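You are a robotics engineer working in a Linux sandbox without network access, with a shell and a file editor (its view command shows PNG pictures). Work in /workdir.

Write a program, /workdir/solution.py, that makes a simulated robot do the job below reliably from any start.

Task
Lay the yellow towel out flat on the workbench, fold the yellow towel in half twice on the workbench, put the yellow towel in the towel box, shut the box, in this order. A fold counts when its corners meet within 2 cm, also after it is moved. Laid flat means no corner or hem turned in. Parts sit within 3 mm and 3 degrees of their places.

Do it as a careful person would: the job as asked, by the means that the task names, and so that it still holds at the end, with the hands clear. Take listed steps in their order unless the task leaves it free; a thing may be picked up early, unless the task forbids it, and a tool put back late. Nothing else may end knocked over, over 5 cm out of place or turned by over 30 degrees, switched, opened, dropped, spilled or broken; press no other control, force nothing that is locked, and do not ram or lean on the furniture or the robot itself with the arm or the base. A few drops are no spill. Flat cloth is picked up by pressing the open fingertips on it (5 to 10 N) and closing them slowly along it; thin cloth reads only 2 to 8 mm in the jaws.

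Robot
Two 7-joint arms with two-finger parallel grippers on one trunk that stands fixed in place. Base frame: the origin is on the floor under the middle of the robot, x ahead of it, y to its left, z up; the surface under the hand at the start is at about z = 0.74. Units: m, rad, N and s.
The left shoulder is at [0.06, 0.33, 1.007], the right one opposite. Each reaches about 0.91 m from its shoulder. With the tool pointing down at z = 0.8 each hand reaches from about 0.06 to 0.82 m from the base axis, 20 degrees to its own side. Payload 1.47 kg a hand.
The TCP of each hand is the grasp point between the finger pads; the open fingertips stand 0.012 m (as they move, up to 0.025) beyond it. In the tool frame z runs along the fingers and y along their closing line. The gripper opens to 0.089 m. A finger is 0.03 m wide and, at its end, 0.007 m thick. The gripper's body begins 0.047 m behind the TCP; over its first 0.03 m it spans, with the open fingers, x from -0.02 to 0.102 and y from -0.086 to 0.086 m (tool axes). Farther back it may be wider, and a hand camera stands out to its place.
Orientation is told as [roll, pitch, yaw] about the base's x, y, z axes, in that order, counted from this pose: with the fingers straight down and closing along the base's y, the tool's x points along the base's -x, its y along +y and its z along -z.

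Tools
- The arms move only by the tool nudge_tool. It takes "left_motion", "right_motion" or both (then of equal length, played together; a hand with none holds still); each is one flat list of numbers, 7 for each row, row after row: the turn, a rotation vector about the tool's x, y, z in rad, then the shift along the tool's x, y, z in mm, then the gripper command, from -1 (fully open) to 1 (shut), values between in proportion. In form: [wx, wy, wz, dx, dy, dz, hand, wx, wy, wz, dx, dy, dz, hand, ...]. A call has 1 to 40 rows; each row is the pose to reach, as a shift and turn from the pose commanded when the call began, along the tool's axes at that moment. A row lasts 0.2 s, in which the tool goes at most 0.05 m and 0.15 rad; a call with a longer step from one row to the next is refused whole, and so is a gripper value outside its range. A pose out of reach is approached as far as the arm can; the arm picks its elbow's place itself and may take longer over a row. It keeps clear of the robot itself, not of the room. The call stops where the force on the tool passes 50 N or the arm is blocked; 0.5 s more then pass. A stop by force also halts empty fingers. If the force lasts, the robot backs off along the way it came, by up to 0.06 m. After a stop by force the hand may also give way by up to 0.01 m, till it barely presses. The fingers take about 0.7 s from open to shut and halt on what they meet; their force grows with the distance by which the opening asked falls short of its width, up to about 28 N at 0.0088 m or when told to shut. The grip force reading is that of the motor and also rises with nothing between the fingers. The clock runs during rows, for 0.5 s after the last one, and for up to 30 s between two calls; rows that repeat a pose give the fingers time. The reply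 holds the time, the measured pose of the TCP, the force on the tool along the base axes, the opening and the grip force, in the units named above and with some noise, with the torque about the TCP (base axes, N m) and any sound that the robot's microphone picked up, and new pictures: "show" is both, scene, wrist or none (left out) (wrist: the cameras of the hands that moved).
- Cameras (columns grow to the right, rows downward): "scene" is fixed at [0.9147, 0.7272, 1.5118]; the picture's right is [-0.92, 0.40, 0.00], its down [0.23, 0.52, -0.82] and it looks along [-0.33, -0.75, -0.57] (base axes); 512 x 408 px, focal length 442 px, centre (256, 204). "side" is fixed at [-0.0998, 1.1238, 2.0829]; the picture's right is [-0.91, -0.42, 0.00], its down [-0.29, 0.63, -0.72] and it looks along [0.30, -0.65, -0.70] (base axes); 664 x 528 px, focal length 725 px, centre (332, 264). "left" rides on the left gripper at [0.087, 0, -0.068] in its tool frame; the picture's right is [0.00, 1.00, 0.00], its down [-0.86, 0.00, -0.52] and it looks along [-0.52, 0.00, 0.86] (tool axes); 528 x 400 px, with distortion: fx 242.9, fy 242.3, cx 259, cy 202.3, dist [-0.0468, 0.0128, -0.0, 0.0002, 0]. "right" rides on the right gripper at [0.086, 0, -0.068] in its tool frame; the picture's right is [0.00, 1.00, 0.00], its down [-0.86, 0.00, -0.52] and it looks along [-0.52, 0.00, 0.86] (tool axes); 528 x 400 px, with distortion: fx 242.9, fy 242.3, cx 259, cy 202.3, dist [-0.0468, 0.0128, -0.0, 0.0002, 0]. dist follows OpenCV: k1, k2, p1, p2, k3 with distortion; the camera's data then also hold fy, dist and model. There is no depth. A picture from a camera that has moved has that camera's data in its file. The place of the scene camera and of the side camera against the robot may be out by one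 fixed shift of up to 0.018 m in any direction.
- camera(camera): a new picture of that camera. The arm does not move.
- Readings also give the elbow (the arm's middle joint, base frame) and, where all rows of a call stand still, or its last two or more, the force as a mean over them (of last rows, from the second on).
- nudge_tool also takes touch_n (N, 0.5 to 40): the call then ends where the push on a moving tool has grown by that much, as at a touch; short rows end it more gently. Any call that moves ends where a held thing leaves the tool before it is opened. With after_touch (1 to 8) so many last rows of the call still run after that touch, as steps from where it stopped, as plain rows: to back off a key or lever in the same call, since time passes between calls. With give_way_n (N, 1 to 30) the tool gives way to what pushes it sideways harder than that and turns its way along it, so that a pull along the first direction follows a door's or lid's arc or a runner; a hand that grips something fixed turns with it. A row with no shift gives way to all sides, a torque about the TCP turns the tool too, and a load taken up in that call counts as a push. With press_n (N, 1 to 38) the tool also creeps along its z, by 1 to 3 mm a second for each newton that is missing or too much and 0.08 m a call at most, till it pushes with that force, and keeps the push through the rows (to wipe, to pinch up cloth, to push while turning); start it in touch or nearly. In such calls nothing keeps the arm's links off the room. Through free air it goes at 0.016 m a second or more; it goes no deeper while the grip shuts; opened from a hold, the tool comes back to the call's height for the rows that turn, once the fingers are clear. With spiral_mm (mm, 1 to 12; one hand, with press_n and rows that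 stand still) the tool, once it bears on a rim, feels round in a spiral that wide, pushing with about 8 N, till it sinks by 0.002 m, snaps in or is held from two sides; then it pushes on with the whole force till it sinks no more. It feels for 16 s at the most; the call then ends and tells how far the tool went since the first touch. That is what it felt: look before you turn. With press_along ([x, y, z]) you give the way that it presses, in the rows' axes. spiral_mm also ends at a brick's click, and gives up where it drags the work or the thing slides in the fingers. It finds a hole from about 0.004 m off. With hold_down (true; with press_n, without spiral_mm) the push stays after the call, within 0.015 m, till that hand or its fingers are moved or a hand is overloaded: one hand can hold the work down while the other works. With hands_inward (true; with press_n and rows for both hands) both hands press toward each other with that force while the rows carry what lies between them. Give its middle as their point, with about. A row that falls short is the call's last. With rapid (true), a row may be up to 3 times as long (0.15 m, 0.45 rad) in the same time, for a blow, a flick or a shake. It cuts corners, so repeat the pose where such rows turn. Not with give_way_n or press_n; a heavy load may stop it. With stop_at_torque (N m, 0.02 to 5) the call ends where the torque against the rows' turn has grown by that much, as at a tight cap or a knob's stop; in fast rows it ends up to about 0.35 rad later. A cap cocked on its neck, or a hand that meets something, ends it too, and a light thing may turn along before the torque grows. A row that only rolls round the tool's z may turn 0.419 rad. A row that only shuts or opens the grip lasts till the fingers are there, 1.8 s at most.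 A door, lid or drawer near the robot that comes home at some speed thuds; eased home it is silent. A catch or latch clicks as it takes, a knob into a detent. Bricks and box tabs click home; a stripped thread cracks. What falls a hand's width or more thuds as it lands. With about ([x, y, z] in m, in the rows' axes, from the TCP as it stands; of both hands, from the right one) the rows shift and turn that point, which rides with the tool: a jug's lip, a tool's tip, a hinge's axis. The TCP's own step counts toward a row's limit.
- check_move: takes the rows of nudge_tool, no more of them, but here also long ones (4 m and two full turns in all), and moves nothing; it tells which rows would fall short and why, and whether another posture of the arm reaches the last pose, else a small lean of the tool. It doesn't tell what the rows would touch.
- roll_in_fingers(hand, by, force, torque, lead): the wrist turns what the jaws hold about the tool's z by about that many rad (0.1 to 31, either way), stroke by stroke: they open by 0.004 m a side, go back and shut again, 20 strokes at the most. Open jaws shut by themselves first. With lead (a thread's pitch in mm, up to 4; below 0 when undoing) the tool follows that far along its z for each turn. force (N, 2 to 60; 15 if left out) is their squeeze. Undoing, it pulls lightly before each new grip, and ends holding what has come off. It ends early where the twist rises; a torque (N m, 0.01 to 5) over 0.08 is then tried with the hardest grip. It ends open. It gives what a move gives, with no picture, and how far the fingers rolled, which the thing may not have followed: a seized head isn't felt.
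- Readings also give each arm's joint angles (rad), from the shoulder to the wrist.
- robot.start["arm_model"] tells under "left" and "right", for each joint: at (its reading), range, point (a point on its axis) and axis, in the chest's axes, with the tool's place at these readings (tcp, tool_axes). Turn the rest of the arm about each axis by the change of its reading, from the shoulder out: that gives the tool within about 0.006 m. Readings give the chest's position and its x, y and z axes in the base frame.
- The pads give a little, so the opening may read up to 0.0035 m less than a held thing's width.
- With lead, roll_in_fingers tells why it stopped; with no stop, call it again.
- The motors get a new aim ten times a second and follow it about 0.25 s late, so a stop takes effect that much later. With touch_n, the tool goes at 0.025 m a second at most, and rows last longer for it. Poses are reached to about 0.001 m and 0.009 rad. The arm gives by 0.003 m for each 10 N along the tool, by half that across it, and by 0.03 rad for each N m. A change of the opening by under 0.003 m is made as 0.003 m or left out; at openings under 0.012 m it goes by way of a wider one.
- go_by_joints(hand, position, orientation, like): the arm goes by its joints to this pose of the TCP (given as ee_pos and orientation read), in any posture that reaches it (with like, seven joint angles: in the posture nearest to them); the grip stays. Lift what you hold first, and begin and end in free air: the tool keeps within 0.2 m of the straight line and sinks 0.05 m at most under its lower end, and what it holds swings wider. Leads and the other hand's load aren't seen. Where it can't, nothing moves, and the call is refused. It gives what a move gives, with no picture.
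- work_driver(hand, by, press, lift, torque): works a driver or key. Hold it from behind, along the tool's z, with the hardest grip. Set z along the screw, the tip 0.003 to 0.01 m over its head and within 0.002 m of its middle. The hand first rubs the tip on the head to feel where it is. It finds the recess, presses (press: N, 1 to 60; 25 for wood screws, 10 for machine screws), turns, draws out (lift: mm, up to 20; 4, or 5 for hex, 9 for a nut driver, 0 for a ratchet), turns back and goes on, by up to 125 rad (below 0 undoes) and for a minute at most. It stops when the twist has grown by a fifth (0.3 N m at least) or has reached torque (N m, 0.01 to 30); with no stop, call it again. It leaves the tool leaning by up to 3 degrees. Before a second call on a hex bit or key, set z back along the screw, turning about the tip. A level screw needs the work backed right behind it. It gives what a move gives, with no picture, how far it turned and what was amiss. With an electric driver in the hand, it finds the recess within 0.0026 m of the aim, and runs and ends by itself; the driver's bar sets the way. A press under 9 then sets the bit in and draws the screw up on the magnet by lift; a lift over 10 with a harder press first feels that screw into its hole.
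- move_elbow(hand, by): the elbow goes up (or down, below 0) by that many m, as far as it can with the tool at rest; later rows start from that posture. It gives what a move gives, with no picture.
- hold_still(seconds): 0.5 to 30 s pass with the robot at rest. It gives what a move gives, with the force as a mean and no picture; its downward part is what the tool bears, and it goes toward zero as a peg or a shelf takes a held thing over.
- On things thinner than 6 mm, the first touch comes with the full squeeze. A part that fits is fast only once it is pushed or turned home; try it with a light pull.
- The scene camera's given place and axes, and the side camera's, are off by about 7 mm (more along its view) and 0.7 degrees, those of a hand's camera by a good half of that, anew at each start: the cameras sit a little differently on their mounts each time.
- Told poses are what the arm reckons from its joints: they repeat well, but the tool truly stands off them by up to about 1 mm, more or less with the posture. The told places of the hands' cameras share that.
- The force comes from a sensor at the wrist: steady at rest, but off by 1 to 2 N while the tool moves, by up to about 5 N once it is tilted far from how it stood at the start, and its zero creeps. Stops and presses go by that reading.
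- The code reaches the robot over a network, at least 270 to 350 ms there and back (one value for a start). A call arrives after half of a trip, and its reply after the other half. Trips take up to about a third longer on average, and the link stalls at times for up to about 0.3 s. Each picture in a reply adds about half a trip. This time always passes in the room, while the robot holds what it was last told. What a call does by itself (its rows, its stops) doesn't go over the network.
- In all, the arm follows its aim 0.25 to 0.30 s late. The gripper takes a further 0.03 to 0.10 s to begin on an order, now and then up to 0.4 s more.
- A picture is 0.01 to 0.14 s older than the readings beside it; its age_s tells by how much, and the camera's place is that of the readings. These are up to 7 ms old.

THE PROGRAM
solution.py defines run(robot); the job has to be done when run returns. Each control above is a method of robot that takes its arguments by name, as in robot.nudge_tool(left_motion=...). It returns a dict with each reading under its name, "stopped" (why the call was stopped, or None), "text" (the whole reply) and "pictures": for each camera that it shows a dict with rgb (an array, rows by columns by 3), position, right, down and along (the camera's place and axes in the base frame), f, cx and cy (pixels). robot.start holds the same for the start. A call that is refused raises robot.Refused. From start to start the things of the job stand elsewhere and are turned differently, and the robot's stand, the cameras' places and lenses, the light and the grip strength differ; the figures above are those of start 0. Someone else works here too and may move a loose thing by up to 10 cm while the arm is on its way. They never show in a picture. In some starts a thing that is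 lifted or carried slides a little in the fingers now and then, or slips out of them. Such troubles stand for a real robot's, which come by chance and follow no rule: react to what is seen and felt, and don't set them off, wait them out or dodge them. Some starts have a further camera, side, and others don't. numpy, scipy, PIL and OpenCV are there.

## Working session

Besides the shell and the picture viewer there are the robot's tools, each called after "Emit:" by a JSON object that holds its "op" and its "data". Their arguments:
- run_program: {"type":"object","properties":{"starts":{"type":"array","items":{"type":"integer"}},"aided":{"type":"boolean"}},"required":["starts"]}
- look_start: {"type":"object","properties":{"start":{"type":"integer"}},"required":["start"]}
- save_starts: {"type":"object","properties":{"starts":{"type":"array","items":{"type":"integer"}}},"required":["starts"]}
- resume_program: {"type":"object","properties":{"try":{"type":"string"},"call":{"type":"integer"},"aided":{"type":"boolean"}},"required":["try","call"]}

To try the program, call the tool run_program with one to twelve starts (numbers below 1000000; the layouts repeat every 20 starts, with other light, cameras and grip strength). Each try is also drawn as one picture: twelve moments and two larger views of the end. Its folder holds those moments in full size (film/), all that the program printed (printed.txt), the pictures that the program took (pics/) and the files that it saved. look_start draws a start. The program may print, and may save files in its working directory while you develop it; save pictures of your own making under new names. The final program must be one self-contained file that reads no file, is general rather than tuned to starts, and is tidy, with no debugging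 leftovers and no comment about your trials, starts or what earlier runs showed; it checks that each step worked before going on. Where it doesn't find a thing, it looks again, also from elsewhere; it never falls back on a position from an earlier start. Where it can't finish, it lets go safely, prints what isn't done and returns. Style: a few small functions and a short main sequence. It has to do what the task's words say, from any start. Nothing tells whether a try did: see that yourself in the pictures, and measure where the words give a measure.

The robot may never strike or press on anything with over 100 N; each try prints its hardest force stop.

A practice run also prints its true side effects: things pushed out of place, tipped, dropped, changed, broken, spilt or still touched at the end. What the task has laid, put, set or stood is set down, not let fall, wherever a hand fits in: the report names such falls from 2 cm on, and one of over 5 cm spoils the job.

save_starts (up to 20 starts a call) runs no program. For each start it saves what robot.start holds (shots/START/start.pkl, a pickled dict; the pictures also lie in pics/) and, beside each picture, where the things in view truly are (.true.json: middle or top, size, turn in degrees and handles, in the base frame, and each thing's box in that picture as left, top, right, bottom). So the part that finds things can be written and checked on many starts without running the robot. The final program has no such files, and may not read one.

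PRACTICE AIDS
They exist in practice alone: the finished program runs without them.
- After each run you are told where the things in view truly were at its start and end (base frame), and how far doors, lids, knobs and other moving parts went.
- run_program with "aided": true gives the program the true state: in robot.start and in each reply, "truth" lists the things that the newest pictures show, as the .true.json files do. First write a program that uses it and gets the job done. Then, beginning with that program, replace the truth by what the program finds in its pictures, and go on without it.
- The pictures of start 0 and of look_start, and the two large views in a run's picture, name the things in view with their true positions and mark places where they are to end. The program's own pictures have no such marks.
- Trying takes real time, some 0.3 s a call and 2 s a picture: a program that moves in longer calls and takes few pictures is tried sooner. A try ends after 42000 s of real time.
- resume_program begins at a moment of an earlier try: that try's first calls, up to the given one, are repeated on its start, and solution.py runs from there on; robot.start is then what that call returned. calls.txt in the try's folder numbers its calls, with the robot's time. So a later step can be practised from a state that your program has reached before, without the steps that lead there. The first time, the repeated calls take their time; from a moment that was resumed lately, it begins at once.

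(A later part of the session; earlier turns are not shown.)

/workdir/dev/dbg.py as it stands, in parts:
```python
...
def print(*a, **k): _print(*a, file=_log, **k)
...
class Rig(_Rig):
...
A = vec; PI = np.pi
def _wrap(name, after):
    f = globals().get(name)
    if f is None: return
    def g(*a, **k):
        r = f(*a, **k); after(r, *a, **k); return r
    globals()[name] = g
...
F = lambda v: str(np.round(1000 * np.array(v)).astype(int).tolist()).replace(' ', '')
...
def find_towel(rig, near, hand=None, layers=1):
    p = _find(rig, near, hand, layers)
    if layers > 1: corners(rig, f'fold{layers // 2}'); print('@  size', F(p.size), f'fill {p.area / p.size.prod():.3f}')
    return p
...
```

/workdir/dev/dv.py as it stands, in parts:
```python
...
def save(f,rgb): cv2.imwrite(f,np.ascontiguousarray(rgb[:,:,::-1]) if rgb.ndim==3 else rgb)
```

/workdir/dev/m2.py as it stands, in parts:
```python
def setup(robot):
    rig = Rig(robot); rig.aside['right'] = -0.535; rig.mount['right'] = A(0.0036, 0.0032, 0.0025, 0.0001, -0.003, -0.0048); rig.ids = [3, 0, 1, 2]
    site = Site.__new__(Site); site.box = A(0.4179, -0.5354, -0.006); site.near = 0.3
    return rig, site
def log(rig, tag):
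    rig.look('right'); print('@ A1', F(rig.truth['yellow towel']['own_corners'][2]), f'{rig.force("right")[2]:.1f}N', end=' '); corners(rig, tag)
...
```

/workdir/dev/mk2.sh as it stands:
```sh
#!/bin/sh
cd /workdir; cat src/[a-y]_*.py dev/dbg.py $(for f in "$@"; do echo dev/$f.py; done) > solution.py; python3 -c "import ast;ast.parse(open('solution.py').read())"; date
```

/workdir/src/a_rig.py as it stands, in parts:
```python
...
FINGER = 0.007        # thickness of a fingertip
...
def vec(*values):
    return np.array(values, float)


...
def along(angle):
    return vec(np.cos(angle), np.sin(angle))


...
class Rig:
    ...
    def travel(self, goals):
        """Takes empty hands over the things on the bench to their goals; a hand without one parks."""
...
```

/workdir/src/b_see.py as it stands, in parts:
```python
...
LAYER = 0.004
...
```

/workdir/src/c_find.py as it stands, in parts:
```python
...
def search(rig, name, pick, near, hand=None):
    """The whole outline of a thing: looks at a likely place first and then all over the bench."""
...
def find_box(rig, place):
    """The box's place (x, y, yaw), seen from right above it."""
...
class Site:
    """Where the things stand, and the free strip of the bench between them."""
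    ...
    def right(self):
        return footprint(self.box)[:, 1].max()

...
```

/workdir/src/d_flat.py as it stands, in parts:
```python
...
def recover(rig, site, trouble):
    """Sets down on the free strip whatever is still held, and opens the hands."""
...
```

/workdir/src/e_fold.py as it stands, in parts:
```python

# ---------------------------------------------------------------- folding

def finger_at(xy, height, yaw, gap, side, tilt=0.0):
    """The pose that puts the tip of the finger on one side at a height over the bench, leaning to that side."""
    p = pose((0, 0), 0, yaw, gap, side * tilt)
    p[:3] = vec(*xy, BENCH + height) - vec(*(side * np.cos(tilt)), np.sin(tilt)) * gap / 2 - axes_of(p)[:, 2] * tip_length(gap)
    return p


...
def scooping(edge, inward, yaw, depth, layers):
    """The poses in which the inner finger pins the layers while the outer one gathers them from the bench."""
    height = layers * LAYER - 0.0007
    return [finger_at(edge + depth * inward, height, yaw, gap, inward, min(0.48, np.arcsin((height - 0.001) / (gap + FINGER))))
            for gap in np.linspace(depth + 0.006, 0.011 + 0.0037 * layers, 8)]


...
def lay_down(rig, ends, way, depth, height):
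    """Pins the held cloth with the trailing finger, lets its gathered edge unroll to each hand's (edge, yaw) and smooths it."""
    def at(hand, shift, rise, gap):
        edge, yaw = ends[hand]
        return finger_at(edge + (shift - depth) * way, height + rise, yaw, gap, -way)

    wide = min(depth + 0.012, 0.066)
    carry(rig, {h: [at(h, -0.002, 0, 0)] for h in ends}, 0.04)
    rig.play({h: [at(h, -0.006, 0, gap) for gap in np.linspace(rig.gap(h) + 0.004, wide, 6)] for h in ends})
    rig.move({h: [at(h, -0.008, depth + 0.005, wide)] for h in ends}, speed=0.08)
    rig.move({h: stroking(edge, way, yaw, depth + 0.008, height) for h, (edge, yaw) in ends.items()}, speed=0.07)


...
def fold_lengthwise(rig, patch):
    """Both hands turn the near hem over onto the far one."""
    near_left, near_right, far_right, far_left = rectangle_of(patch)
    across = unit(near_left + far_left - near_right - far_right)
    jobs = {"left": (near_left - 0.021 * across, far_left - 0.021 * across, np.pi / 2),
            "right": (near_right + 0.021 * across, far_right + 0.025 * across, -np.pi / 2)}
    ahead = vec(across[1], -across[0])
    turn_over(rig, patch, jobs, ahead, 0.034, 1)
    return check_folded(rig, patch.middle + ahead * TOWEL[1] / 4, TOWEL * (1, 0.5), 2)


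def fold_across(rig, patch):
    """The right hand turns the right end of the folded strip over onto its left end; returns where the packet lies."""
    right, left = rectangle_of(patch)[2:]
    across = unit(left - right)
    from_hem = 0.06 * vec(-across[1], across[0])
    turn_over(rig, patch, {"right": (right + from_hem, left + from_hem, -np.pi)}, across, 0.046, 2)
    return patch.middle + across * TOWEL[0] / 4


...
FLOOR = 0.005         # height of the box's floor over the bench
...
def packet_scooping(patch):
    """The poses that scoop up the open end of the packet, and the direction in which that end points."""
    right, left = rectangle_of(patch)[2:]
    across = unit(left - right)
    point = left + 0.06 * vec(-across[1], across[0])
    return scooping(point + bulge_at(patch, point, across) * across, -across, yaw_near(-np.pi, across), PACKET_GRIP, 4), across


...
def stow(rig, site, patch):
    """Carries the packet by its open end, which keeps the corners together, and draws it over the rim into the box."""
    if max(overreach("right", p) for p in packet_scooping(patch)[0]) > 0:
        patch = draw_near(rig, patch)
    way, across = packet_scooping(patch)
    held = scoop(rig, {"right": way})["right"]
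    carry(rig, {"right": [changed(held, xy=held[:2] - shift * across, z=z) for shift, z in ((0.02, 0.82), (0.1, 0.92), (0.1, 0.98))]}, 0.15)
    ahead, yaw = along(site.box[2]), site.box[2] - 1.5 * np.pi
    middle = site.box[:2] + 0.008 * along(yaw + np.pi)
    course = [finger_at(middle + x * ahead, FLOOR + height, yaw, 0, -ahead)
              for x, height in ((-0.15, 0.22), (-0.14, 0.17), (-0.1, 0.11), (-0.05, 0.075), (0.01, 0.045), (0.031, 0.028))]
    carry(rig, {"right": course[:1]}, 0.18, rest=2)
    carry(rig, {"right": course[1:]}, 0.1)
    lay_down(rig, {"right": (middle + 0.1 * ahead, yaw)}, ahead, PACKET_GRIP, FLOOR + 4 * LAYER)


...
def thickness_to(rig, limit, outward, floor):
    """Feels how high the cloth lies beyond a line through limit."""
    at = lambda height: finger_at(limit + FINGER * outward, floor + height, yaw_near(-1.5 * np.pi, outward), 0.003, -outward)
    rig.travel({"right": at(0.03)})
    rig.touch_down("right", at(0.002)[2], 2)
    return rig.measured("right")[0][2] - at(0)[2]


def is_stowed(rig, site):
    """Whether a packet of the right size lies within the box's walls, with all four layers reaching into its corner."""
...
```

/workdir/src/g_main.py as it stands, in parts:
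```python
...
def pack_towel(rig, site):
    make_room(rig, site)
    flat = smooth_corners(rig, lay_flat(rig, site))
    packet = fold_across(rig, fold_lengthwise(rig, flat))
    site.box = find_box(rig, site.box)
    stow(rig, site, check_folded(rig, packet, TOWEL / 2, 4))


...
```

Emit:
{"op": "resume_program", "data": {"try": "036_start1", "call": 99, "aided": true}}

```text
start 1: the program ran to its end; ended at 267 s after 13 calls; force stops 0; side effects: blot towel is still touched; picture: runs/038_start1/film.png
truly, at the start (base frame, m): yellow towel middle [0.69, 0.242, 0.762], its own corners [[0.717, 0.187, 0.76], [0.795, 0.307, 0.796], [0.594, 0.331, 0.776], [0.592, 0.151, 0.747]], 33% lying open; workbench top [0.597, -0.195, 0.74], turned -90.0 degrees; towel box top [0.417, -0.535, 0.745], turned -90.0 degrees; towel box lid middle [0.366, 0.204, 0.757], turned 8.0 degrees; drip tray middle [0.69, 0.238, 0.754], turned -90.0 degrees; towel box middle [0.417, -0.535, 0.767], turned -90.0 degrees
truly, at the end (base frame, m): yellow towel middle [0.39, -0.537, 0.758], its own corners [[0.483, -0.597, 0.769], [0.472, -0.586, 0.78], [0.48, -0.601, 0.748], [0.49, -0.59, 0.75]], 26% lying open; workbench top [0.597, -0.195, 0.74], turned -90.0 degrees; towel box top [0.417, -0.535, 0.745], turned -90.0 degrees; towel box lid middle [0.366, 0.204, 0.757], turned 8.0 degrees; towel box middle [0.417, -0.535, 0.767], turned -90.0 degrees
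```

```bash
cd /workdir && for d in $(ls runs | tail -2); do echo $d; grep "^@\|!!\|^t \|^[0-9]" runs/$d/log.txt; done; python3 - <<'E'
from PIL import Image
import glob
fs=sorted(glob.glob('/workdir/runs/037_start1/pics/*right.png')); print(len(fs))
W=Image.new('RGB',(1056,1000))
for i,f in enumerate([fs[-4],fs[-1]]): W.paste(Image.open(f).crop((66,60,462,248)).resize((1056,500),Image.LANCZOS),(0,500*i))
W.save('/workdir/v/m.png')
E
```

```text
037_start1
t 231.3 11:50:56
@fold2  A2 [-2,0,6] B2 [2,-4,14] B1 [0,-15,23] MAX 15 zA1 0 top 37 t=233
@  size [206,152] fill 0.905
@  jaws [14]
@ A1 [563,29,745] 5.4N @pinched A2 [-1,2,9] B2 [11,-18,56] B1 [1,-40,57] MAX 42 zA1 2 top 56 t=246
@  jaws end [12]
@ A1 [568,90,743] 0.1N @laid   A2 [-5,9,4] B2 [-1,-1,17] B1 [-7,-10,25] MAX 19 zA1 0 top 37 t=260
11:53:02
038_start1
t 253.1 11:55:48
@ A1 [478,-591,767] 8.2N @box0   A2 [-5,1,10] B2 [-1,-44,46] B1 [-12,-58,39] MAX 59 zA1 24 top 67 t=253
@ A1 [489,-593,760] 5.2N @box0.026 A2 [-9,4,12] B2 [2,-30,45] B1 [-6,-47,45] MAX 51 zA1 17 top 59 t=256
@ A1 [499,-598,748] 1.9N @box0.04 A2 [-14,4,12] B2 [-3,-11,43] B1 [-14,-19,50] MAX 24 zA1 5 top 52 t=258
@ A1 [500,-600,748] 1.7N @box0.053 A2 [-11,10,1] B2 [-5,3,22] B1 [-15,-7,34] MAX 17 zA1 5 top 38 t=260
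@ A1 [501,-600,748] 1.4N @box0.066 A2 [-11,10,1] B2 [-5,3,23] B1 [-15,-8,34] MAX 18 zA1 5 top 38 t=262
@ A1 [490,-600,748] 1.2N @box0.066 A2 [-12,10,1] B2 [-5,3,21] B1 [-15,-8,33] MAX 18 zA1 5 top 38 t=264
@ A1 [480,-601,748] 1.4N @box0.066 A2 [-11,10,2] B2 [-4,3,21] B1 [-15,-8,32] MAX 18 zA1 5 top 39 t=266
11:57:35
6
```

View /workdir/v/m.png

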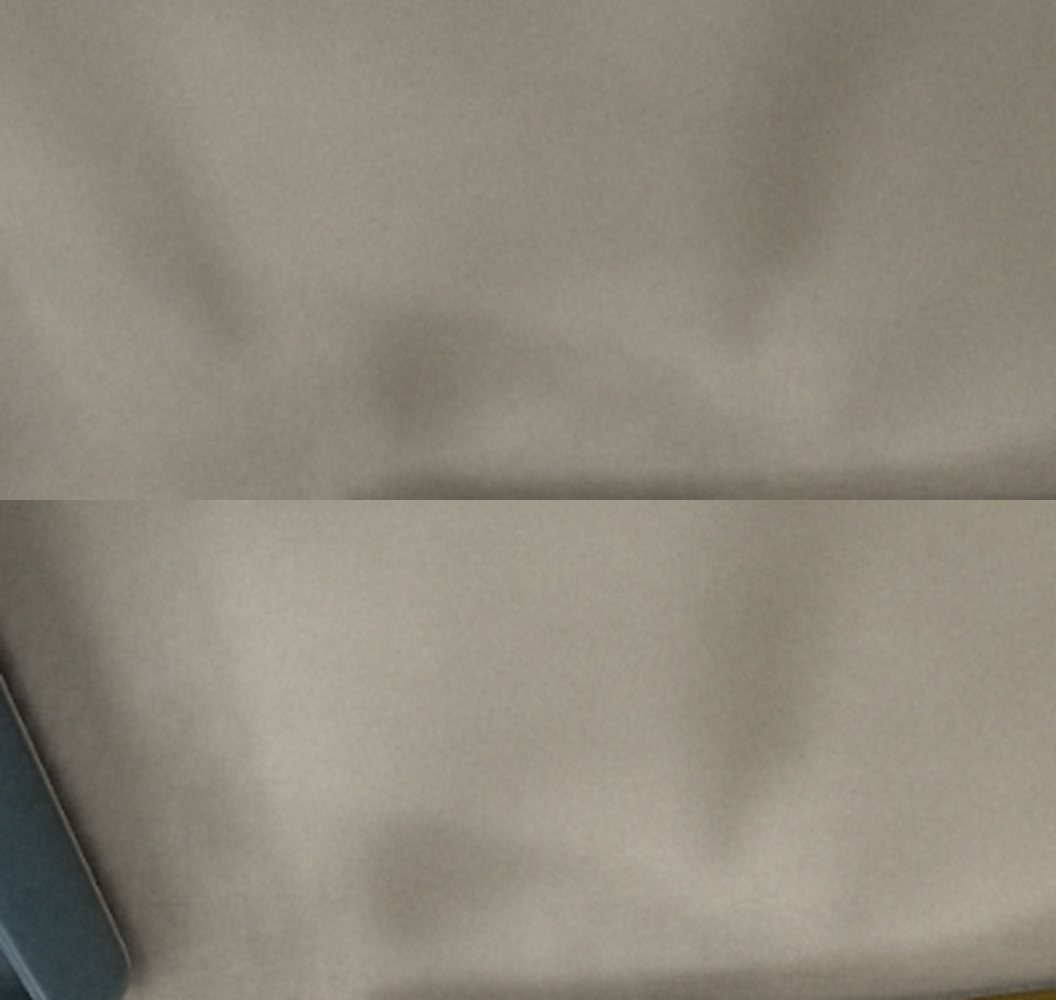

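```bash
cd /workdir && python3 - <<'E'
from PIL import Image
import glob
fs=sorted(glob.glob('/workdir/runs/037_start1/pics/*right.png')); print(len(fs))
W=Image.new('RGB',(1056,700))
for i,f in enumerate([fs[-4],fs[-1]]): W.paste(Image.open(f).crop((120,210,500,336)).resize((1056,350),Image.LANCZOS).point(lambda v:min(255,int(255*(v/200)**0.7))),(0,350*i))
W.save('/workdir/v/m.png')
E
```

```text
6
```

View /workdir/v/m.png

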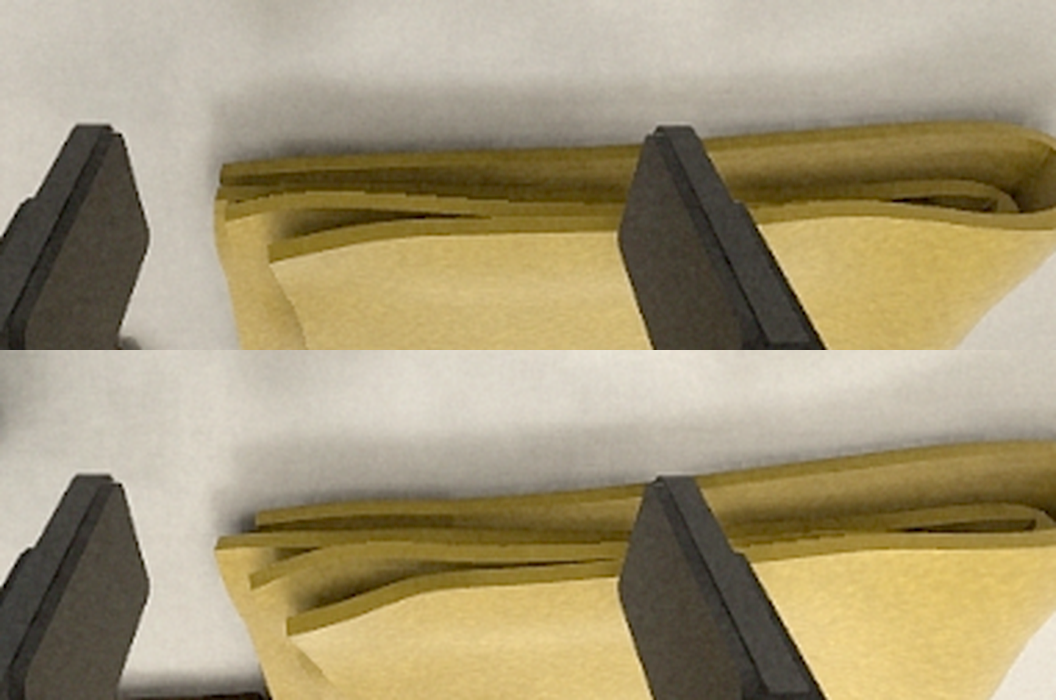

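```bash
cd /workdir && python3 - <<'E'
p='/workdir/src/e_fold.py'; s=open(p).read()
s=s.replace('''    height = layers * LAYER - 0.0007
    return [finger_at(edge + depth * inward, height, yaw, gap, inward, min(0.48, np.arcsin((height - 0.001) / (gap + FINGER))))
''','''    height = layers * (LAYER - SQUASH) - 0.0007
    return [finger_at(edge + depth * inward, height - SINK, yaw, gap, inward, min(0.48, np.arcsin((height - 0.001) / (gap + FINGER))))
''').replace('''# ---------------------------------------------------------------- folding
''','''# ---------------------------------------------------------------- folding

SQUASH, SINK, FROM_HEM, PIN = 0.0, 0.0, 0.06, 0.0
''').replace("point = left + 0.06 * vec(-across[1], across[0])","point = left + FROM_HEM * vec(-across[1], across[0])").replace("middle = site.box[:2] + 0.008 * along(yaw + np.pi)","middle = site.box[:2] + (0.068 - FROM_HEM) * along(yaw + np.pi)").replace("[at(h, -0.006, 0, gap) for gap in","[at(h, -0.006, -PIN, gap) for gap in")
open(p,'w').write(s)
E
cat > dev/m3.py <<'E'
def run(robot):
    global SQUASH, SINK, PIN, FROM_HEM
    rig, site = setup(robot); SQUASH, SINK, PIN = 0.0006, 0.002, 0.004
    _play = rig.play
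    def play(paths, **k):
        r = _play(paths, **k)
        if rig.aim['right'][2] < 0.81: log(rig, 'box' if rig.aim['right'][1] < -.35 else 'bench')
        return r
    p = find_towel(rig, A(.51, -.05), 'right', 4); rig.play = play
    stow(rig, site, p); rig.play = _play
    site.box = find_box(rig, site.box)
E
sh dev/mk2.sh m2 m3
```

```text
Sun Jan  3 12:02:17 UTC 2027
```

Emit:
{"op": "resume_program", "data": {"try": "036_start1", "call": 92, "aided": true}}

```text
start 1: the program ran to its end; ended at 278 s after 22 calls; force stops 0; side effects: none; picture: runs/039_start1/film.png
truly, at the start (base frame, m): yellow towel middle [0.69, 0.242, 0.762], its own corners [[0.717, 0.187, 0.76], [0.795, 0.307, 0.796], [0.594, 0.331, 0.776], [0.592, 0.151, 0.747]], 33% lying open; workbench top [0.597, -0.195, 0.74], turned -90.0 degrees; towel box top [0.417, -0.535, 0.745], turned -90.0 degrees; towel box lid middle [0.366, 0.204, 0.757], turned 8.0 degrees; drip tray middle [0.69, 0.238, 0.754], turned -90.0 degrees; towel box middle [0.417, -0.535, 0.767], turned -90.0 degrees
truly, at the end (base frame, m): yellow towel middle [0.404, -0.535, 0.758], its own corners [[0.5, -0.596, 0.764], [0.494, -0.589, 0.772], [0.496, -0.6, 0.748], [0.507, -0.596, 0.752]], 27% lying open; workbench top [0.597, -0.195, 0.74], turned -90.0 degrees; towel box top [0.417, -0.535, 0.745], turned -90.0 degrees; towel box lid middle [0.366, 0.204, 0.757], turned 8.0 degrees; towel box middle [0.417, -0.535, 0.767], turned -90.0 degrees
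```

```bash
cd /workdir && cat > dev/a.sh <<'E'
#!/bin/sh
cd /workdir; for d in $(ls runs | tail -${1:-1}); do echo $d; grep "^@\|!!\|Trying\|Error" runs/$d/log.txt; done; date
E
sh dev/a.sh
```

```text
039_start1
@fold2  A2 [-2,0,6] B2 [2,-4,14] B1 [0,-15,23] MAX 15 zA1 0 top 37 t=232
@  size [206,151] fill 0.910
@ A1 [573,49,743] -0.1N @bench  A2 [-2,0,6] B2 [2,-4,14] B1 [0,-15,23] MAX 15 zA1 0 top 37 t=236
@ A1 [573,49,743] 4.1N @bench  A2 [-2,0,6] B2 [2,-4,16] B1 [-1,-17,26] MAX 17 zA1 0 top 37 t=239
@ A1 [560,33,746] 9.1N @bench  A2 [2,1,9] B2 [12,-23,56] B1 [-2,-48,55] MAX 49 zA1 3 top 56 t=243
@  jaws [14]
@ A1 [471,-595,775] -0.1N @box    A2 [-5,2,10] B2 [-2,-33,46] B1 [-18,-52,42] MAX 56 zA1 32 top 75 t=255
@  jaws end [12]
@ A1 [476,-594,767] 7.5N @box    A2 [-6,2,9] B2 [-2,-37,45] B1 [-17,-54,41] MAX 57 zA1 24 top 66 t=257
@ A1 [494,-600,748] 7.0N @box    A2 [-5,11,3] B2 [-6,4,17] B1 [-16,-3,29] MAX 18 zA1 5 top 44 t=260
@box    A2 [-4,11,4] B2 [-4,4,16] B1 [-11,-2,24] MAX 15 zA1 5 top 37 t=277
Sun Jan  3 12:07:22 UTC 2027
```

```bash
cd /workdir && python3 - <<'E'
p='/workdir/src/e_fold.py'; s=open(p).read()
s=s.replace('''    height = layers * (LAYER - SQUASH) - 0.0007
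    return [finger_at(edge + depth * inward, height - SINK, yaw, gap, inward, min(0.48, np.arcsin((height - 0.001) / (gap + FINGER))))
''','''    height = layers * PRESSED
    return [finger_at(edge + depth * inward, 0.85 * height, yaw, gap, inward, min(0.48, np.arcsin((height - 0.001) / (gap + FINGER))))
''').replace("SQUASH, SINK, FROM_HEM, PIN = 0.0, 0.0, 0.06, 0.0","PRESSED = 0.0033      # thickness of a layer under a finger that pins it\nFROM_HEM, SHEAR, OVER1, OVER2 = 0.06, 0.0, 0.0, 0.0")
s=s.replace("[at(h, -0.006, -PIN, gap) for gap in","[at(h, -0.006, -0.15 * height, gap) for gap in")
s=s.replace('''    jobs = {"left": (near_left - 0.021 * across, far_left - 0.021 * across, np.pi / 2),
            "right": (near_right + 0.021 * across, far_right + 0.025 * across, -np.pi / 2)}
    ahead = vec(across[1], -across[0])
''','''    ahead = vec(across[1], -across[0])
    lead = SHEAR * across + OVER1 * ahead
    jobs = {"left": (near_left - 0.021 * across, far_left - 0.021 * across + lead, np.pi / 2),
            "right": (near_right + 0.021 * across, far_right + 0.025 * across + lead, -np.pi / 2)}
''').replace("(right + from_hem, left + from_hem, -np.pi)","(right + from_hem, left + from_hem + OVER2 * across, -np.pi)")
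open(p,'w').write(s)
E
cat > dev/m4.py <<'E'
_wrap('outer_corner', lambda r, rig, *a: setattr(rig, 'last_corner', r))
def probes(rig, site):
    box = site.box; outward = along(box[2] - PI / 4); c = rig.last_corner
    for s in (0.015, 0.025): print('@  s', F(s), end=''); thickness_to(rig, c - s * outward, outward, FLOOR)
def run(robot):
    global FROM_HEM, SHEAR, OVER1, OVER2
    rig = Rig(robot); site = Site(rig); rng = np.random.default_rng(int(robot.start['pictures']['scene']['rgb'].sum()))
    for k in range(6):
        if rig.reply['time_s'] > 620: break
        FROM_HEM, SHEAR, OVER1, OVER2 = rng.choice([.045, .06]), rng.choice([-.008, 0, .008]), rng.choice([0, .005]), rng.choice([.002, .007])
        print('@cycle', F([FROM_HEM, SHEAR, OVER1, OVER2])); rig.last_corner = None
        try:
            pack_towel(rig, site); is_stowed(rig, site)
            if rig.last_corner is not None: probes(rig, site)
        except Trouble as trouble: recover(rig, site, trouble)
    rig.travel({})
E
sh dev/mk2.sh m4
```

```text
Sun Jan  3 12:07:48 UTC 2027
```

Emit:
{"op": "run_program", "data": {"starts": [0,1,3,4,5,6,7,11,12,15,17,18], "aided": true}}

```text
start 0: the program ran to its end; ended at 883 s after 304 calls; force stops 0; side effects: none; picture: runs/040_start0/film.png
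truly, at the start (base frame, m): yellow towel middle [0.739, 0.195, 0.762], its own corners [[0.768, 0.141, 0.76], [0.842, 0.264, 0.796], [0.641, 0.281, 0.776], [0.644, 0.102, 0.747]], 32% lying open; workbench top [0.647, -0.245, 0.74], turned -90.0 degrees; towel box top [0.467, -0.585, 0.745], turned -90.0 degrees; towel box lid middle [0.425, 0.177, 0.757], turned -1.0 degrees; drip tray middle [0.74, 0.192, 0.754], turned -89.0 degrees
truly, at the end (base frame, m): yellow towel middle [0.453, -0.591, 0.758], its own corners [[0.552, -0.647, 0.748], [0.545, -0.647, 0.754], [0.556, -0.646, 0.755], [0.552, -0.641, 0.765]], 25% lying open; workbench top [0.647, -0.245, 0.74], turned -90.0 degrees; towel box top [0.467, -0.585, 0.745], turned -90.0 degrees; towel box lid middle [0.425, 0.177, 0.757], turned -1.0 degrees; towel box middle [0.467, -0.585, 0.767], turned -90.0 degrees

start 1: the program ran to its end; ended at 755 s after 262 calls; force stops 0; side effects: none; picture: runs/040_start1/film.png
truly, at the start (base frame, m): yellow towel middle [0.69, 0.242, 0.762], its own corners [[0.717, 0.187, 0.76], [0.795, 0.307, 0.796], [0.594, 0.331, 0.776], [0.592, 0.151, 0.747]], 33% lying open; workbench top [0.597, -0.195, 0.74], turned -90.0 degrees; towel box top [0.417, -0.535, 0.745], turned -90.0 degrees; towel box lid middle [0.366, 0.204, 0.757], turned 8.0 degrees; drip tray middle [0.69, 0.238, 0.754], turned -90.0 degrees; towel box middle [0.417, -0.535, 0.767], turned -90.0 degrees
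truly, at the end (base frame, m): yellow towel middle [0.404, -0.538, 0.757], its own corners [[0.502, -0.595, 0.764], [0.497, -0.592, 0.769], [0.503, -0.598, 0.748], [0.508, -0.6, 0.753]], 28% lying open; workbench top [0.597, -0.195, 0.74], turned -90.0 degrees; towel box top [0.417, -0.535, 0.745], turned -90.0 degrees; towel box lid middle [0.364, 0.212, 0.757], turned 9.0 degrees; towel box middle [0.417, -0.535, 0.767], turned -90.0 degrees

start 3: the program ran to its end; ended at 990 s after 367 calls; force stops 0; side effects: none; picture: runs/040_start3/film.png
truly, at the start (base frame, m): yellow towel middle [0.666, 0.242, 0.762], its own corners [[0.704, 0.194, 0.76], [0.755, 0.328, 0.796], [0.554, 0.309, 0.776], [0.589, 0.133, 0.747]], 32% lying open; workbench top [0.647, -0.195, 0.74], turned -90.0 degrees; towel box top [0.467, -0.535, 0.745], turned -90.0 degrees; towel box lid middle [0.397, 0.168, 0.757], turned 10.0 degrees; drip tray middle [0.667, 0.239, 0.754], turned -78.0 degrees; towel box middle [0.467, -0.535, 0.767], turned -90.0 degrees
truly, at the end (base frame, m): yellow towel middle [0.453, -0.531, 0.758], its own corners [[0.552, -0.578, 0.754], [0.559, -0.595, 0.749], [0.52, -0.59, 0.768], [0.565, -0.576, 0.756]], 28% lying open; workbench top [0.647, -0.195, 0.74], turned -90.0 degrees; towel box top [0.469, -0.535, 0.745], turned -90.0 degrees; towel box lid middle [0.398, 0.206, 0.757], turned 0.0 degrees; towel box middle [0.469, -0.535, 0.767], turned -90.0 degrees

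start 4: the program ran to its end; ended at 668 s after 242 calls; force stops 0; side effects: none; picture: runs/040_start4/film.png
truly, at the start (base frame, m): yellow towel middle [0.7, 0.128, 0.762], its own corners [[0.749, 0.092, 0.76], [0.762, 0.235, 0.796], [0.574, 0.162, 0.776], [0.656, 0.002, 0.747]], 32% lying open; workbench top [0.647, -0.245, 0.74], turned -90.0 degrees; towel box top [0.467, -0.585, 0.745], turned -90.0 degrees; towel box lid middle [0.42, 0.114, 0.757], turned 9.0 degrees; drip tray middle [0.702, 0.125, 0.754], turned -63.0 degrees
truly, at the end (base frame, m): yellow towel middle [0.491, -0.589, 0.759], its own corners [[0.59, -0.646, 0.749], [0.579, -0.646, 0.775], [0.564, -0.65, 0.748], [0.582, -0.649, 0.748]], 26% lying open; workbench top [0.647, -0.245, 0.74], turned -90.0 degrees; towel box top [0.473, -0.589, 0.745], turned -90.0 degrees; towel box lid middle [0.408, 0.136, 0.757], turned -5.0 degrees; towel box middle [0.473, -0.589, 0.767], turned -90.0 degrees

start 5: the program ran to its end; ended at 963 s after 347 calls; force stops 0; side effects: none; picture: runs/040_start5/film.png
truly, at the start (base frame, m): yellow towel middle [0.726, 0.276, 0.762], its own corners [[0.768, 0.231, 0.76], [0.808, 0.369, 0.796], [0.609, 0.333, 0.776], [0.658, 0.161, 0.747]], 32% lying open; workbench top [0.647, -0.095, 0.74], turned -90.0 degrees; towel box top [0.467, -0.435, 0.745], turned -90.0 degrees; towel box lid middle [0.413, 0.275, 0.757], turned 170.0 degrees; drip tray middle [0.727, 0.273, 0.754], turned -74.0 degrees; towel box middle [0.467, -0.435, 0.767], turned -90.0 degrees
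truly, at the end (base frame, m): yellow towel middle [0.459, -0.432, 0.757], its own corners [[0.566, -0.493, 0.76], [0.547, -0.498, 0.765], [0.55, -0.496, 0.748], [0.556, -0.496, 0.754]], 28% lying open; workbench top [0.647, -0.095, 0.74], turned -90.0 degrees; towel box top [0.467, -0.435, 0.745], turned -90.0 degrees; towel box lid middle [0.413, 0.306, 0.757], turned 180.0 degrees; towel box middle [0.467, -0.435, 0.767], turned -90.0 degrees

start 6: the program ran to its end; ended at 811 s after 295 calls; force stops 0; side effects: none; picture: runs/040_start6/film.png
truly, at the start (base frame, m): yellow towel middle [0.733, 0.271, 0.762], its own corners [[0.734, 0.21, 0.76], [0.856, 0.287, 0.796], [0.683, 0.392, 0.776], [0.606, 0.23, 0.747]], 32% lying open; workbench top [0.647, -0.145, 0.74], turned -90.0 degrees; towel box top [0.467, -0.485, 0.745], turned -90.0 degrees; towel box lid middle [0.395, 0.24, 0.757], turned -172.0 degrees; towel box middle [0.467, -0.485, 0.767], turned -90.0 degrees; drip tray middle [0.732, 0.268, 0.754], turned -115.0 degrees
truly, at the end (base frame, m): yellow towel middle [0.469, -0.482, 0.758], its own corners [[0.573, -0.549, 0.751], [0.574, -0.546, 0.757], [0.549, -0.544, 0.748], [0.552, -0.518, 0.749]], 29% lying open; workbench top [0.647, -0.145, 0.74], turned -90.0 degrees; towel box top [0.467, -0.485, 0.745], turned -90.0 degrees; towel box lid middle [0.484, 0.266, 0.772], turned -142.0 degrees; towel box middle [0.467, -0.485, 0.767], turned -90.0 degrees

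start 7: the program ran to its end; ended at 1197 s after 449 calls; force stops 0; side effects: none; picture: runs/040_start7/film.png
truly, at the start (base frame, m): yellow towel middle [0.705, 0.293, 0.762], its own corners [[0.748, 0.25, 0.76], [0.782, 0.39, 0.796], [0.585, 0.345, 0.776], [0.642, 0.175, 0.747]], 32% lying open; workbench top [0.647, -0.145, 0.74], turned -90.0 degrees; towel box top [0.467, -0.485, 0.745], turned -90.0 degrees; towel box lid middle [0.405, 0.227, 0.757], turned -8.0 degrees; towel box middle [0.467, -0.485, 0.767], turned -90.0 degrees; drip tray middle [0.706, 0.29, 0.754], turned -71.0 degrees
truly, at the end (base frame, m): yellow towel middle [0.444, -0.488, 0.762], its own corners [[0.472, -0.531, 0.748], [0.552, -0.538, 0.748], [0.558, -0.547, 0.752], [0.551, -0.541, 0.759]], 26% lying open; workbench top [0.647, -0.145, 0.74], turned -90.0 degrees; towel box top [0.467, -0.485, 0.745], turned -90.0 degrees; towel box lid middle [0.4, 0.243, 0.757], turned -1.0 degrees; towel box middle [0.467, -0.485, 0.767], turned -90.0 degrees

start 11: the program ran to its end; ended at 1083 s after 403 calls; force stops 0; side effects: none; picture: runs/040_start11/film.png
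truly, at the start (base frame, m): yellow towel middle [0.607, 0.361, 0.762], its own corners [[0.636, 0.308, 0.76], [0.709, 0.431, 0.796], [0.507, 0.446, 0.776], [0.513, 0.267, 0.747]], 32% lying open; workbench top [0.597, -0.095, 0.74], turned -90.0 degrees; towel box top [0.417, -0.435, 0.745], turned -90.0 degrees; towel box lid middle [0.339, 0.215, 0.757], turned 167.0 degrees; drip tray middle [0.607, 0.358, 0.754], turned -88.0 degrees
truly, at the end (base frame, m): yellow towel middle [0.403, -0.438, 0.758], its own corners [[0.51, -0.491, 0.763], [0.5, -0.47, 0.771], [0.496, -0.502, 0.748], [0.506, -0.502, 0.752]], 28% lying open; workbench top [0.597, -0.095, 0.74], turned -90.0 degrees; towel box top [0.417, -0.435, 0.745], turned -90.0 degrees; towel box lid middle [0.339, 0.305, 0.757], turned -179.0 degrees; towel box middle [0.417, -0.435, 0.767], turned -90.0 degrees; drip tray middle [0.607, 0.358, 0.754], turned -88.0 degrees

start 12: the program ran to its end; ended at 723 s after 263 calls; force stops 0; side effects: none; picture: runs/040_start12/film.png
truly, at the start (base frame, m): yellow towel middle [0.738, 0.248, 0.762], its own corners [[0.79, 0.215, 0.76], [0.793, 0.359, 0.796], [0.61, 0.273, 0.776], [0.703, 0.119, 0.747]], 33% lying open; workbench top [0.697, -0.145, 0.74], turned -90.0 degrees; towel box top [0.517, -0.485, 0.745], turned -90.0 degrees; towel box lid middle [0.471, 0.198, 0.757], turned -7.0 degrees; drip tray middle [0.74, 0.245, 0.754], turned -59.0 degrees
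truly, at the end (base frame, m): yellow towel middle [0.503, -0.481, 0.758], its own corners [[0.587, -0.549, 0.754], [0.601, -0.535, 0.748], [0.603, -0.543, 0.759], [0.616, -0.512, 0.748]], 29% lying open; workbench top [0.697, -0.145, 0.74], turned -90.0 degrees; towel box top [0.517, -0.485, 0.745], turned -90.0 degrees; towel box lid middle [0.468, 0.256, 0.757], turned 2.0 degrees; towel box middle [0.517, -0.485, 0.767], turned -90.0 degrees

start 15: the program ran to its end; ended at 629 s after 239 calls; force stops 0; side effects: none; picture: runs/040_start15/film.png
truly, at the start (base frame, m): yellow towel middle [0.669, 0.32, 0.762], its own corners [[0.697, 0.266, 0.76], [0.773, 0.388, 0.796], [0.572, 0.408, 0.776], [0.573, 0.228, 0.747]], 32% lying open; workbench top [0.697, -0.145, 0.74], turned -90.0 degrees; towel box top [0.517, -0.485, 0.745], turned -90.0 degrees; towel box lid middle [0.423, 0.242, 0.757], turned -7.0 degrees; drip tray middle [0.669, 0.317, 0.754], turned -89.0 degrees
truly, at the end (base frame, m): yellow towel middle [0.507, -0.488, 0.757], its own corners [[0.619, -0.54, 0.756], [0.6, -0.542, 0.765], [0.604, -0.544, 0.748], [0.603, -0.548, 0.753]], 27% lying open; workbench top [0.697, -0.145, 0.74], turned -90.0 degrees; towel box top [0.518, -0.485, 0.745], turned -90.0 degrees; towel box lid middle [0.429, 0.246, 0.757], turned 2.0 degrees; towel box middle [0.518, -0.485, 0.767], turned -90.0 degrees

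start 17: the program ran to its end; ended at 988 s after 337 calls; force stops 0; side effects: none; picture: runs/040_start17/film.png
truly, at the start (base frame, m): yellow towel middle [0.717, 0.131, 0.762], its own corners [[0.72, 0.07, 0.76], [0.839, 0.151, 0.796], [0.663, 0.25, 0.776], [0.591, 0.086, 0.747]], 33% lying open; workbench top [0.647, -0.295, 0.74], turned -90.0 degrees; towel box top [0.467, -0.635, 0.745], turned -90.0 degrees; towel box lid middle [0.422, 0.105, 0.757], turned -2.0 degrees; drip tray middle [0.716, 0.128, 0.754], turned -113.0 degrees
truly, at the end (base frame, m): yellow towel middle [0.457, -0.633, 0.759], its own corners [[0.556, -0.696, 0.758], [0.566, -0.675, 0.755], [0.55, -0.683, 0.754], [0.553, -0.7, 0.748]], 27% lying open; workbench top [0.647, -0.295, 0.74], turned -90.0 degrees; towel box top [0.467, -0.635, 0.745], turned -90.0 degrees; towel box lid middle [0.422, 0.105, 0.757], turned -2.0 degrees; towel box middle [0.467, -0.635, 0.767], turned -90.0 degrees

start 18: the program ran to its end; ended at 884 s after 324 calls; force stops 0; side effects: none; picture: runs/040_start18/film.png
truly, at the start (base frame, m): yellow towel middle [0.695, 0.134, 0.762], its own corners [[0.699, 0.074, 0.76], [0.817, 0.156, 0.796], [0.639, 0.253, 0.776], [0.57, 0.087, 0.747]], 32% lying open; workbench top [0.647, -0.245, 0.74], turned -90.0 degrees; towel box top [0.467, -0.585, 0.745], turned -90.0 degrees; towel box lid middle [0.415, 0.118, 0.757], turned 3.0 degrees; towel box middle [0.467, -0.585, 0.767], turned -90.0 degrees; drip tray middle [0.694, 0.131, 0.754], turned -112.0 degrees
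truly, at the end (base frame, m): yellow towel middle [0.463, -0.587, 0.757], its own corners [[0.568, -0.641, 0.759], [0.546, -0.641, 0.768], [0.564, -0.648, 0.748], [0.561, -0.65, 0.754]], 27% lying open; workbench top [0.647, -0.245, 0.74], turned -90.0 degrees; towel box top [0.467, -0.585, 0.745], turned -90.0 degrees; towel box lid middle [0.406, 0.133, 0.757], turned -1.0 degrees; towel box middle [0.467, -0.585, 0.767], turned -90.0 degrees
```

```bash
cd /workdir; cat > dev/cyc.py <<'E'
import glob,re,sys
for f in sorted(glob.glob(f'/workdir/runs/{sys.argv[1]}_*/log.txt'),key=lambda f:int(re.search(r'start(\d+)',f)[1])):
    st=re.search(r'start(\d+)',f)[1]; T=open(f).read()
    for c in T.split('@cycle')[1:]:
        L=c.split('\n'); o=[st.rjust(2),L[0].strip()]; seq=''; flat=None
        for l in L[1:]:
            if l.startswith('== spread'): seq+='S'
            elif l.startswith('== trail'): seq+='H' if 'heap' in l else 'T'
            elif l.startswith('Trying'):
                w={'no cloth':'n','slipped':'s','layers':'m','reach':'r','no longer':'f'}; k=[v for a,v in w.items() if a in l]; k=k[0] if k else '?'+l[14:50]
                if flat: o.append('!'+k)
                else: seq+=k
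            elif l.startswith('@flat'):
                m=re.match(r'@flat shear (\S+) z (\S+)',l)
                if not flat: o.append(f'n{len(re.findall("[SHT]",seq))}'+''.join(re.findall('[sr]|\?.*',seq))); o.append(''); flat=len(o)-1
                o[flat]=f'sh{m[1]}'
            elif l.startswith('@fold1'): m=re.match(r'@fold1 +A2 (\S+) B2-B1 (\S+)',l); o.append('F1 '+(re.sub(r',-?\d+\]',']',m[1]+m[2]) if m else '??'))
            elif l.startswith(('@fold2','@box')): o.append(('F2 ' if 'fold' in l else 'BOX ')+''.join(re.sub(r',-?\d+\]',']',x) for x in re.findall(r'\[.*?\]',l))+' '+(re.findall(r'MAX (\d+)',l) or ['?'])[0])
            elif l.startswith('@  jaws'): o.append(('>' if 'end' in l else 'j')+re.search(r'\[(.*)\]',l)[1])
            elif l.startswith('@draw'): o.append('DRAW')
            elif 'felt' in l: o.append('p'+re.search(r'felt (-?\d+)',l)[1])
        print(' '.join(o).replace(' >','>').replace('][','|').replace('[','').replace(']',''), '' if flat else seq)
E
python3 dev/cyc.py 040
```

```text
 0 60,-8,0,7 n5?stopped in row 13 (left hand): the hS sh-10,1 j7,4>5,4 F1 -2,-6|-3,0 j13>12 F2 -1,-5|-9,1|-7,-13 15 j14>13 BOX 0,8|-11,12|-9,-4 16 p8 p5 p12 
 0 60,-8,0,2 n3 sh-6,6 j6,5>6,4 F1 -3,-10|-23,-11 j7>6 F2 1,-14|-29,2|-7,-43 50 j14>12 BOX 9,1|-30,22|-7,-3 44 
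 0 45,-8,5,7 n6?stopped in row 10 (right hand): the S sh-20,-2 j7,6>5,4 F1 0,-9|2,-1 j10>9 F2 0,-9|-2,0|-4,-11 12 j16>14 BOX 0,-7|-1,4|-6,0 11 
 1 45,0,0,2 n18?stopped in row 6 (left hand): the heSSSSSHTSSS sh-7,2 j5,6>5,6 F1 2,-3|-2,0 j13>12 F2 2,-2|0,-3|0,-16 16 j15>13 BOX 3,6|-3,-1|-9,-7 18 p10 p9 p13 
 3 60,8,5,2 n4 sh10,10 j4,4>4,4 F1 4,0|5,9 j13>13 F2 4,0|-4,-1|-2,-14 15 j15>12 BOX 1,10|-9,27|-8,19 28 p11 p11 p13 
 3 45,0,0,2 n5 sh-10,-3 j3,6>3,6 F1 -18,-5|4,7 j13>12 F2 -18,-6|3,-12|1,-16 22 j15>14 BOX -25,20|-4,25|-4,24 32 p8 p7 p11 
 3 60,-8,0,2 n7 sh7,15 j6,9>3,9 F1 -19,-8|-11,-5 j7>5 F2 -19,-8|-13,0|-5,-42 43 j15>13 BOX -18,-7|-20,7|-6,-39 48 p5 p4 p7 
 4 60,8,5,2 n8 sh6,14 j6,5>3,5 F1 -15,12|15,14 j12>7 F2 -15,10|-8,11|-21,-2 21 j16>14 !?stopped in row 3 (right hand): the h 
 4 60,0,5,7 n4 sh2,3 j8,6>7,6 F1 -2,2|8,10 j8>7 F2 -1,3|-1,7|0,-9 16 j15>14 BOX -1,19|-4,26|-4,16 26 p50 !?stopped in row 3 (right hand): the h 
 5 45,8,5,7 n8 sh5,14 j7,6>6,3 F1 2,-4|-3,15 j11>10 F2 2,-3|-9,-1|1,-8 12 j15>13 BOX 12,0|1,21|9,24 26 
 5 60,-8,0,7 n13 sh-5,5 j6,8>4,8 F1 -1,-7|-1,-4 j11>10 F2 0,-6|-3,2|1,-16 18 j16>14 BOX 0,7|-4,15|0,-6 21 p11 p6 p12 
 6 60,0,5,2 n4 sh3,8 j6,8>6,3 F1 2,-3|1,0 j9>8 F2 3,-4|-7,9|-2,-8 18 j14>13 !?stopped in row 4 (right hand): the h 
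 6 60,0,5,2 n14 sh-20,-8 j4,6>4,6 F1 -22,12|4,10 j8>7 F2 -20,10|5,7|-1,2 25 j17>12 BOX -28,1|1,21|-2,21 35 p10 p11 p10 
 7 60,-8,0,2 ?the fingers missed the knob
 7 45,-8,5,7 n4 sh-4,18 j5,4>4,4 F1 -14,4|11,5 j8>8 F2 -15,4|-9,8|-20,3 20 j15>13 BOX -15,11|-11,13|-25,8 26 p7 p4 p9 
 7 45,8,5,7 n5 sh0,6 j4,8>4,6 F1 3,-3|-1,4 j9>8 F2 3,-2|1,9|-11,-19 30 j15>13 BOX 9,1|5,11|-1,4 12 p10 p48 p12 
 7 45,0,5,7 n16 sh-13,-4 j6,8>4,8 F1 -2,0|6,5 j10>9 F2 -2,-1|3,8|-4,0 11 j13>11 BOX 8,80|18,85|9,78 87 p8 p5 p9 
11 45,8,5,7 ?the fingers missed the knob
11 45,8,0,2 n12s sh2,11 j6,5>6,4 F1 -4,7|4,11 j11>10 F2 -4,7|-9,10|-9,1 13 DRAW F2 -4,8|-8,11|-8,2 14 j15>13 BOX -6,12|-7,14|-9,10 16 p12 p8 p13 
11 45,8,5,7 n15 sh-12,-5 j6,5>6,5 F1 1,10|8,8 j7>7 F2 0,10|-11,13|-35,-1 37 DRAW F2 0,9|-11,12|-30,0 31 j15>13 BOX 0,10|-12,11|-34,4 35 p8 p6 p10 
12 60,8,5,2 n10s sh-3,11 j7,6>4,6 F1 -4,3|9,15 j11>10 F2 -5,2|-2,3|-9,-9 14 j15>12 BOX 0,14|3,13|-2,4 14 p12 p10 p14 
12 60,0,0,2 n4 sh3,10 j4,6>4,4 F1 3,-15|-26,-7 j8>8 F2 3,-15|-26,15|1,-9 42 j17>11 BOX 13,-15|-24,13|5,-1 46 p3 p3 p7 
15 45,-8,0,2 n5 sh-10,-4 j7,5>4,5 F1 0,-11|-1,-3 j11>10 F2 1,-10|-3,-8|-4,-22 22 j15>13 BOX -8,6|-14,9|-12,-8 17 p8 p4 p11 
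15 45,0,5,7 n5 sh-6,-1 j5,7>5,6 F1 6,1|0,2 j8>7 F2 6,0|3,13|1,-6 19 j15>13 BOX 5,1|-5,15|-3,-3 18 p7 p8 p11 
17 60,-8,5,2 n5 sh-6,13 j5,6>4,5 F1 -16,-7|-8,-2 j7>6 F2 -16,-7|-22,9|-7,-11 25 j18>12 BOX -7,-2|-12,13|6,3 21 p8 p4 p10 
17 60,-8,5,2 n16 sh6,14 j3,6>3,5 F1 -17,-11|-13,1 j8>7 F2 -17,-11|-24,5|-6,-9 25 j17>12 BOX -17,-3|-25,13|-4,3 28 
18 60,-8,0,2 ?the fingers missed the knob
18 60,0,0,2 n5 sh-12,-4 j5,6>5,6 F1 0,2|2,8 j7>7 F2 0,3|0,2|-4,-7 11 j14>13 BOX -5,11|-3,5|-8,2 12 p12 p8 p13 
18 45,-8,5,7 n13?stopped in row 13 (left hand): the hHSnTSSS sh-5,-4 j7,6>5,6 F1 7,-7|1,-3 j12>8 F2 7,-5|2,1|2,-19 20 j14>14 BOX 2,-3|-8,2|-7,-19 21 p10 p7 p12 /workdir/dev/cyc.py:15: SyntaxWarning: invalid escape sequence '\?'
  if not flat: o.append(f'n{len(re.findall("[SHT]",seq))}'+''.join(re.findall('[sr]|\?.*',seq))); o.append(''); flat=len(o)-1
```

```bash
cd /workdir && sed -i "s/re.findall('\[sr\]|\\\\?.\*',seq)/re.findall(r'[sr]|[?]',seq)/" dev/cyc.py; cat runs/040_start3/pics/$(ls runs/040_start3/pics | grep json | sed -n 20p) | tr -d ' \n' | cut -c1-500; echo; grep -h "Trying again: stopped" runs/040_*/log.txt | cut -c1-200 | sed 's/row [0-9]*/row N/' | sort | uniq -c; grep -B3 -A8 "missed the knob" runs/040_start7/log.txt | cut -c1-200 | sed 's/ j=\[[^]]*\]//g'; grep -n "lid \[\|shift_lid\|site" runs/040_start6/log.txt | cut -c1-170
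```

```text
{"position":[0.6052,-0.1544,1.1192],"right":[-0.0063,-1.0,0.0019],"down":[-0.8588,0.0063,0.5124],"along":[-0.5124,0.0016,-0.8588],"f":242.9,"cx":259.0,"cy":202.3,"fy":242.3,"dist":[-0.0468,0.0128,-0.0,0.0002,0],"model":"radial","age_s":0.114}

      3 Trying again: stopped in row N (left hand): the held thing left the tool; the commanded pose is now the measured one
      4 Trying again: stopped in row N (right hand): the held thing left the tool; the commanded pose is now the measured one
== shift_lid
    lid [0.4053 0.2218 1.4292] true {'centre': [0.405, 0.227, 0.757], 'yaw': -8.0, 'tilt': 0}
[RECOVER] t=56.5 wall=87 elb=-0.57 | l [0.406,0.222,0.778] w=0.0 | r [0.381,-0.484,1.019] w=0.0888
Trying again: the fingers missed the knob
@cycle [45,-8,5,7]
== shift_lid
    lid [0.4098 0.1265 1.4092] true {'centre': [0.41, 0.132, 0.757], 'yaw': -8.0, 'tilt': 0}
[carried] t=74.4 wall=118 elb=-0.57 | l [0.406,0.254,0.817] w=0.0296
    lid [ 0.4062  0.2503 -1.5508] true {'centre': [0.406, 0.256, 0.757], 'yaw': 1.0, 'tilt': 0}
    site 0.3 -0.38956332 0.123427026 -0.10657296657562257
[towel] t=88.0 wall=145 elb=-0.57
    seen a=0.323 size=[0.2144 0.1914] mid=[0.7021 0.2847] clear=1.00 (0.767,0.402)f4.1c1@20 (0.723,0.390)f6.6c1@59 (0.573,0.345)f1.5c2@12 (0.643,0.168)f1.1c3@7 (0.814,0.224)f1.6c0@70
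3:    lid [ 0.3882  0.2413 -1.4308] true {'centre': [0.395, 0.24, 0.757], 'yaw': -172.0, 'tilt': 0}
5:== shift_lid
6:    lid [ 0.3884  0.2412 -1.4508] true {'centre': [0.395, 0.24, 0.757], 'yaw': -172.0, 'tilt': 0}
8:    lid [ 0.3894  0.2565 -1.5708] true {'centre': [0.396, 0.255, 0.757], 'yaw': -178.0, 'tilt': 0}
9:    site 0.3 -0.39025304 0.13153008 -0.10525303721427916
93:    site 0.3 -0.39087468 0.13153008 -0.1058746838569641
```

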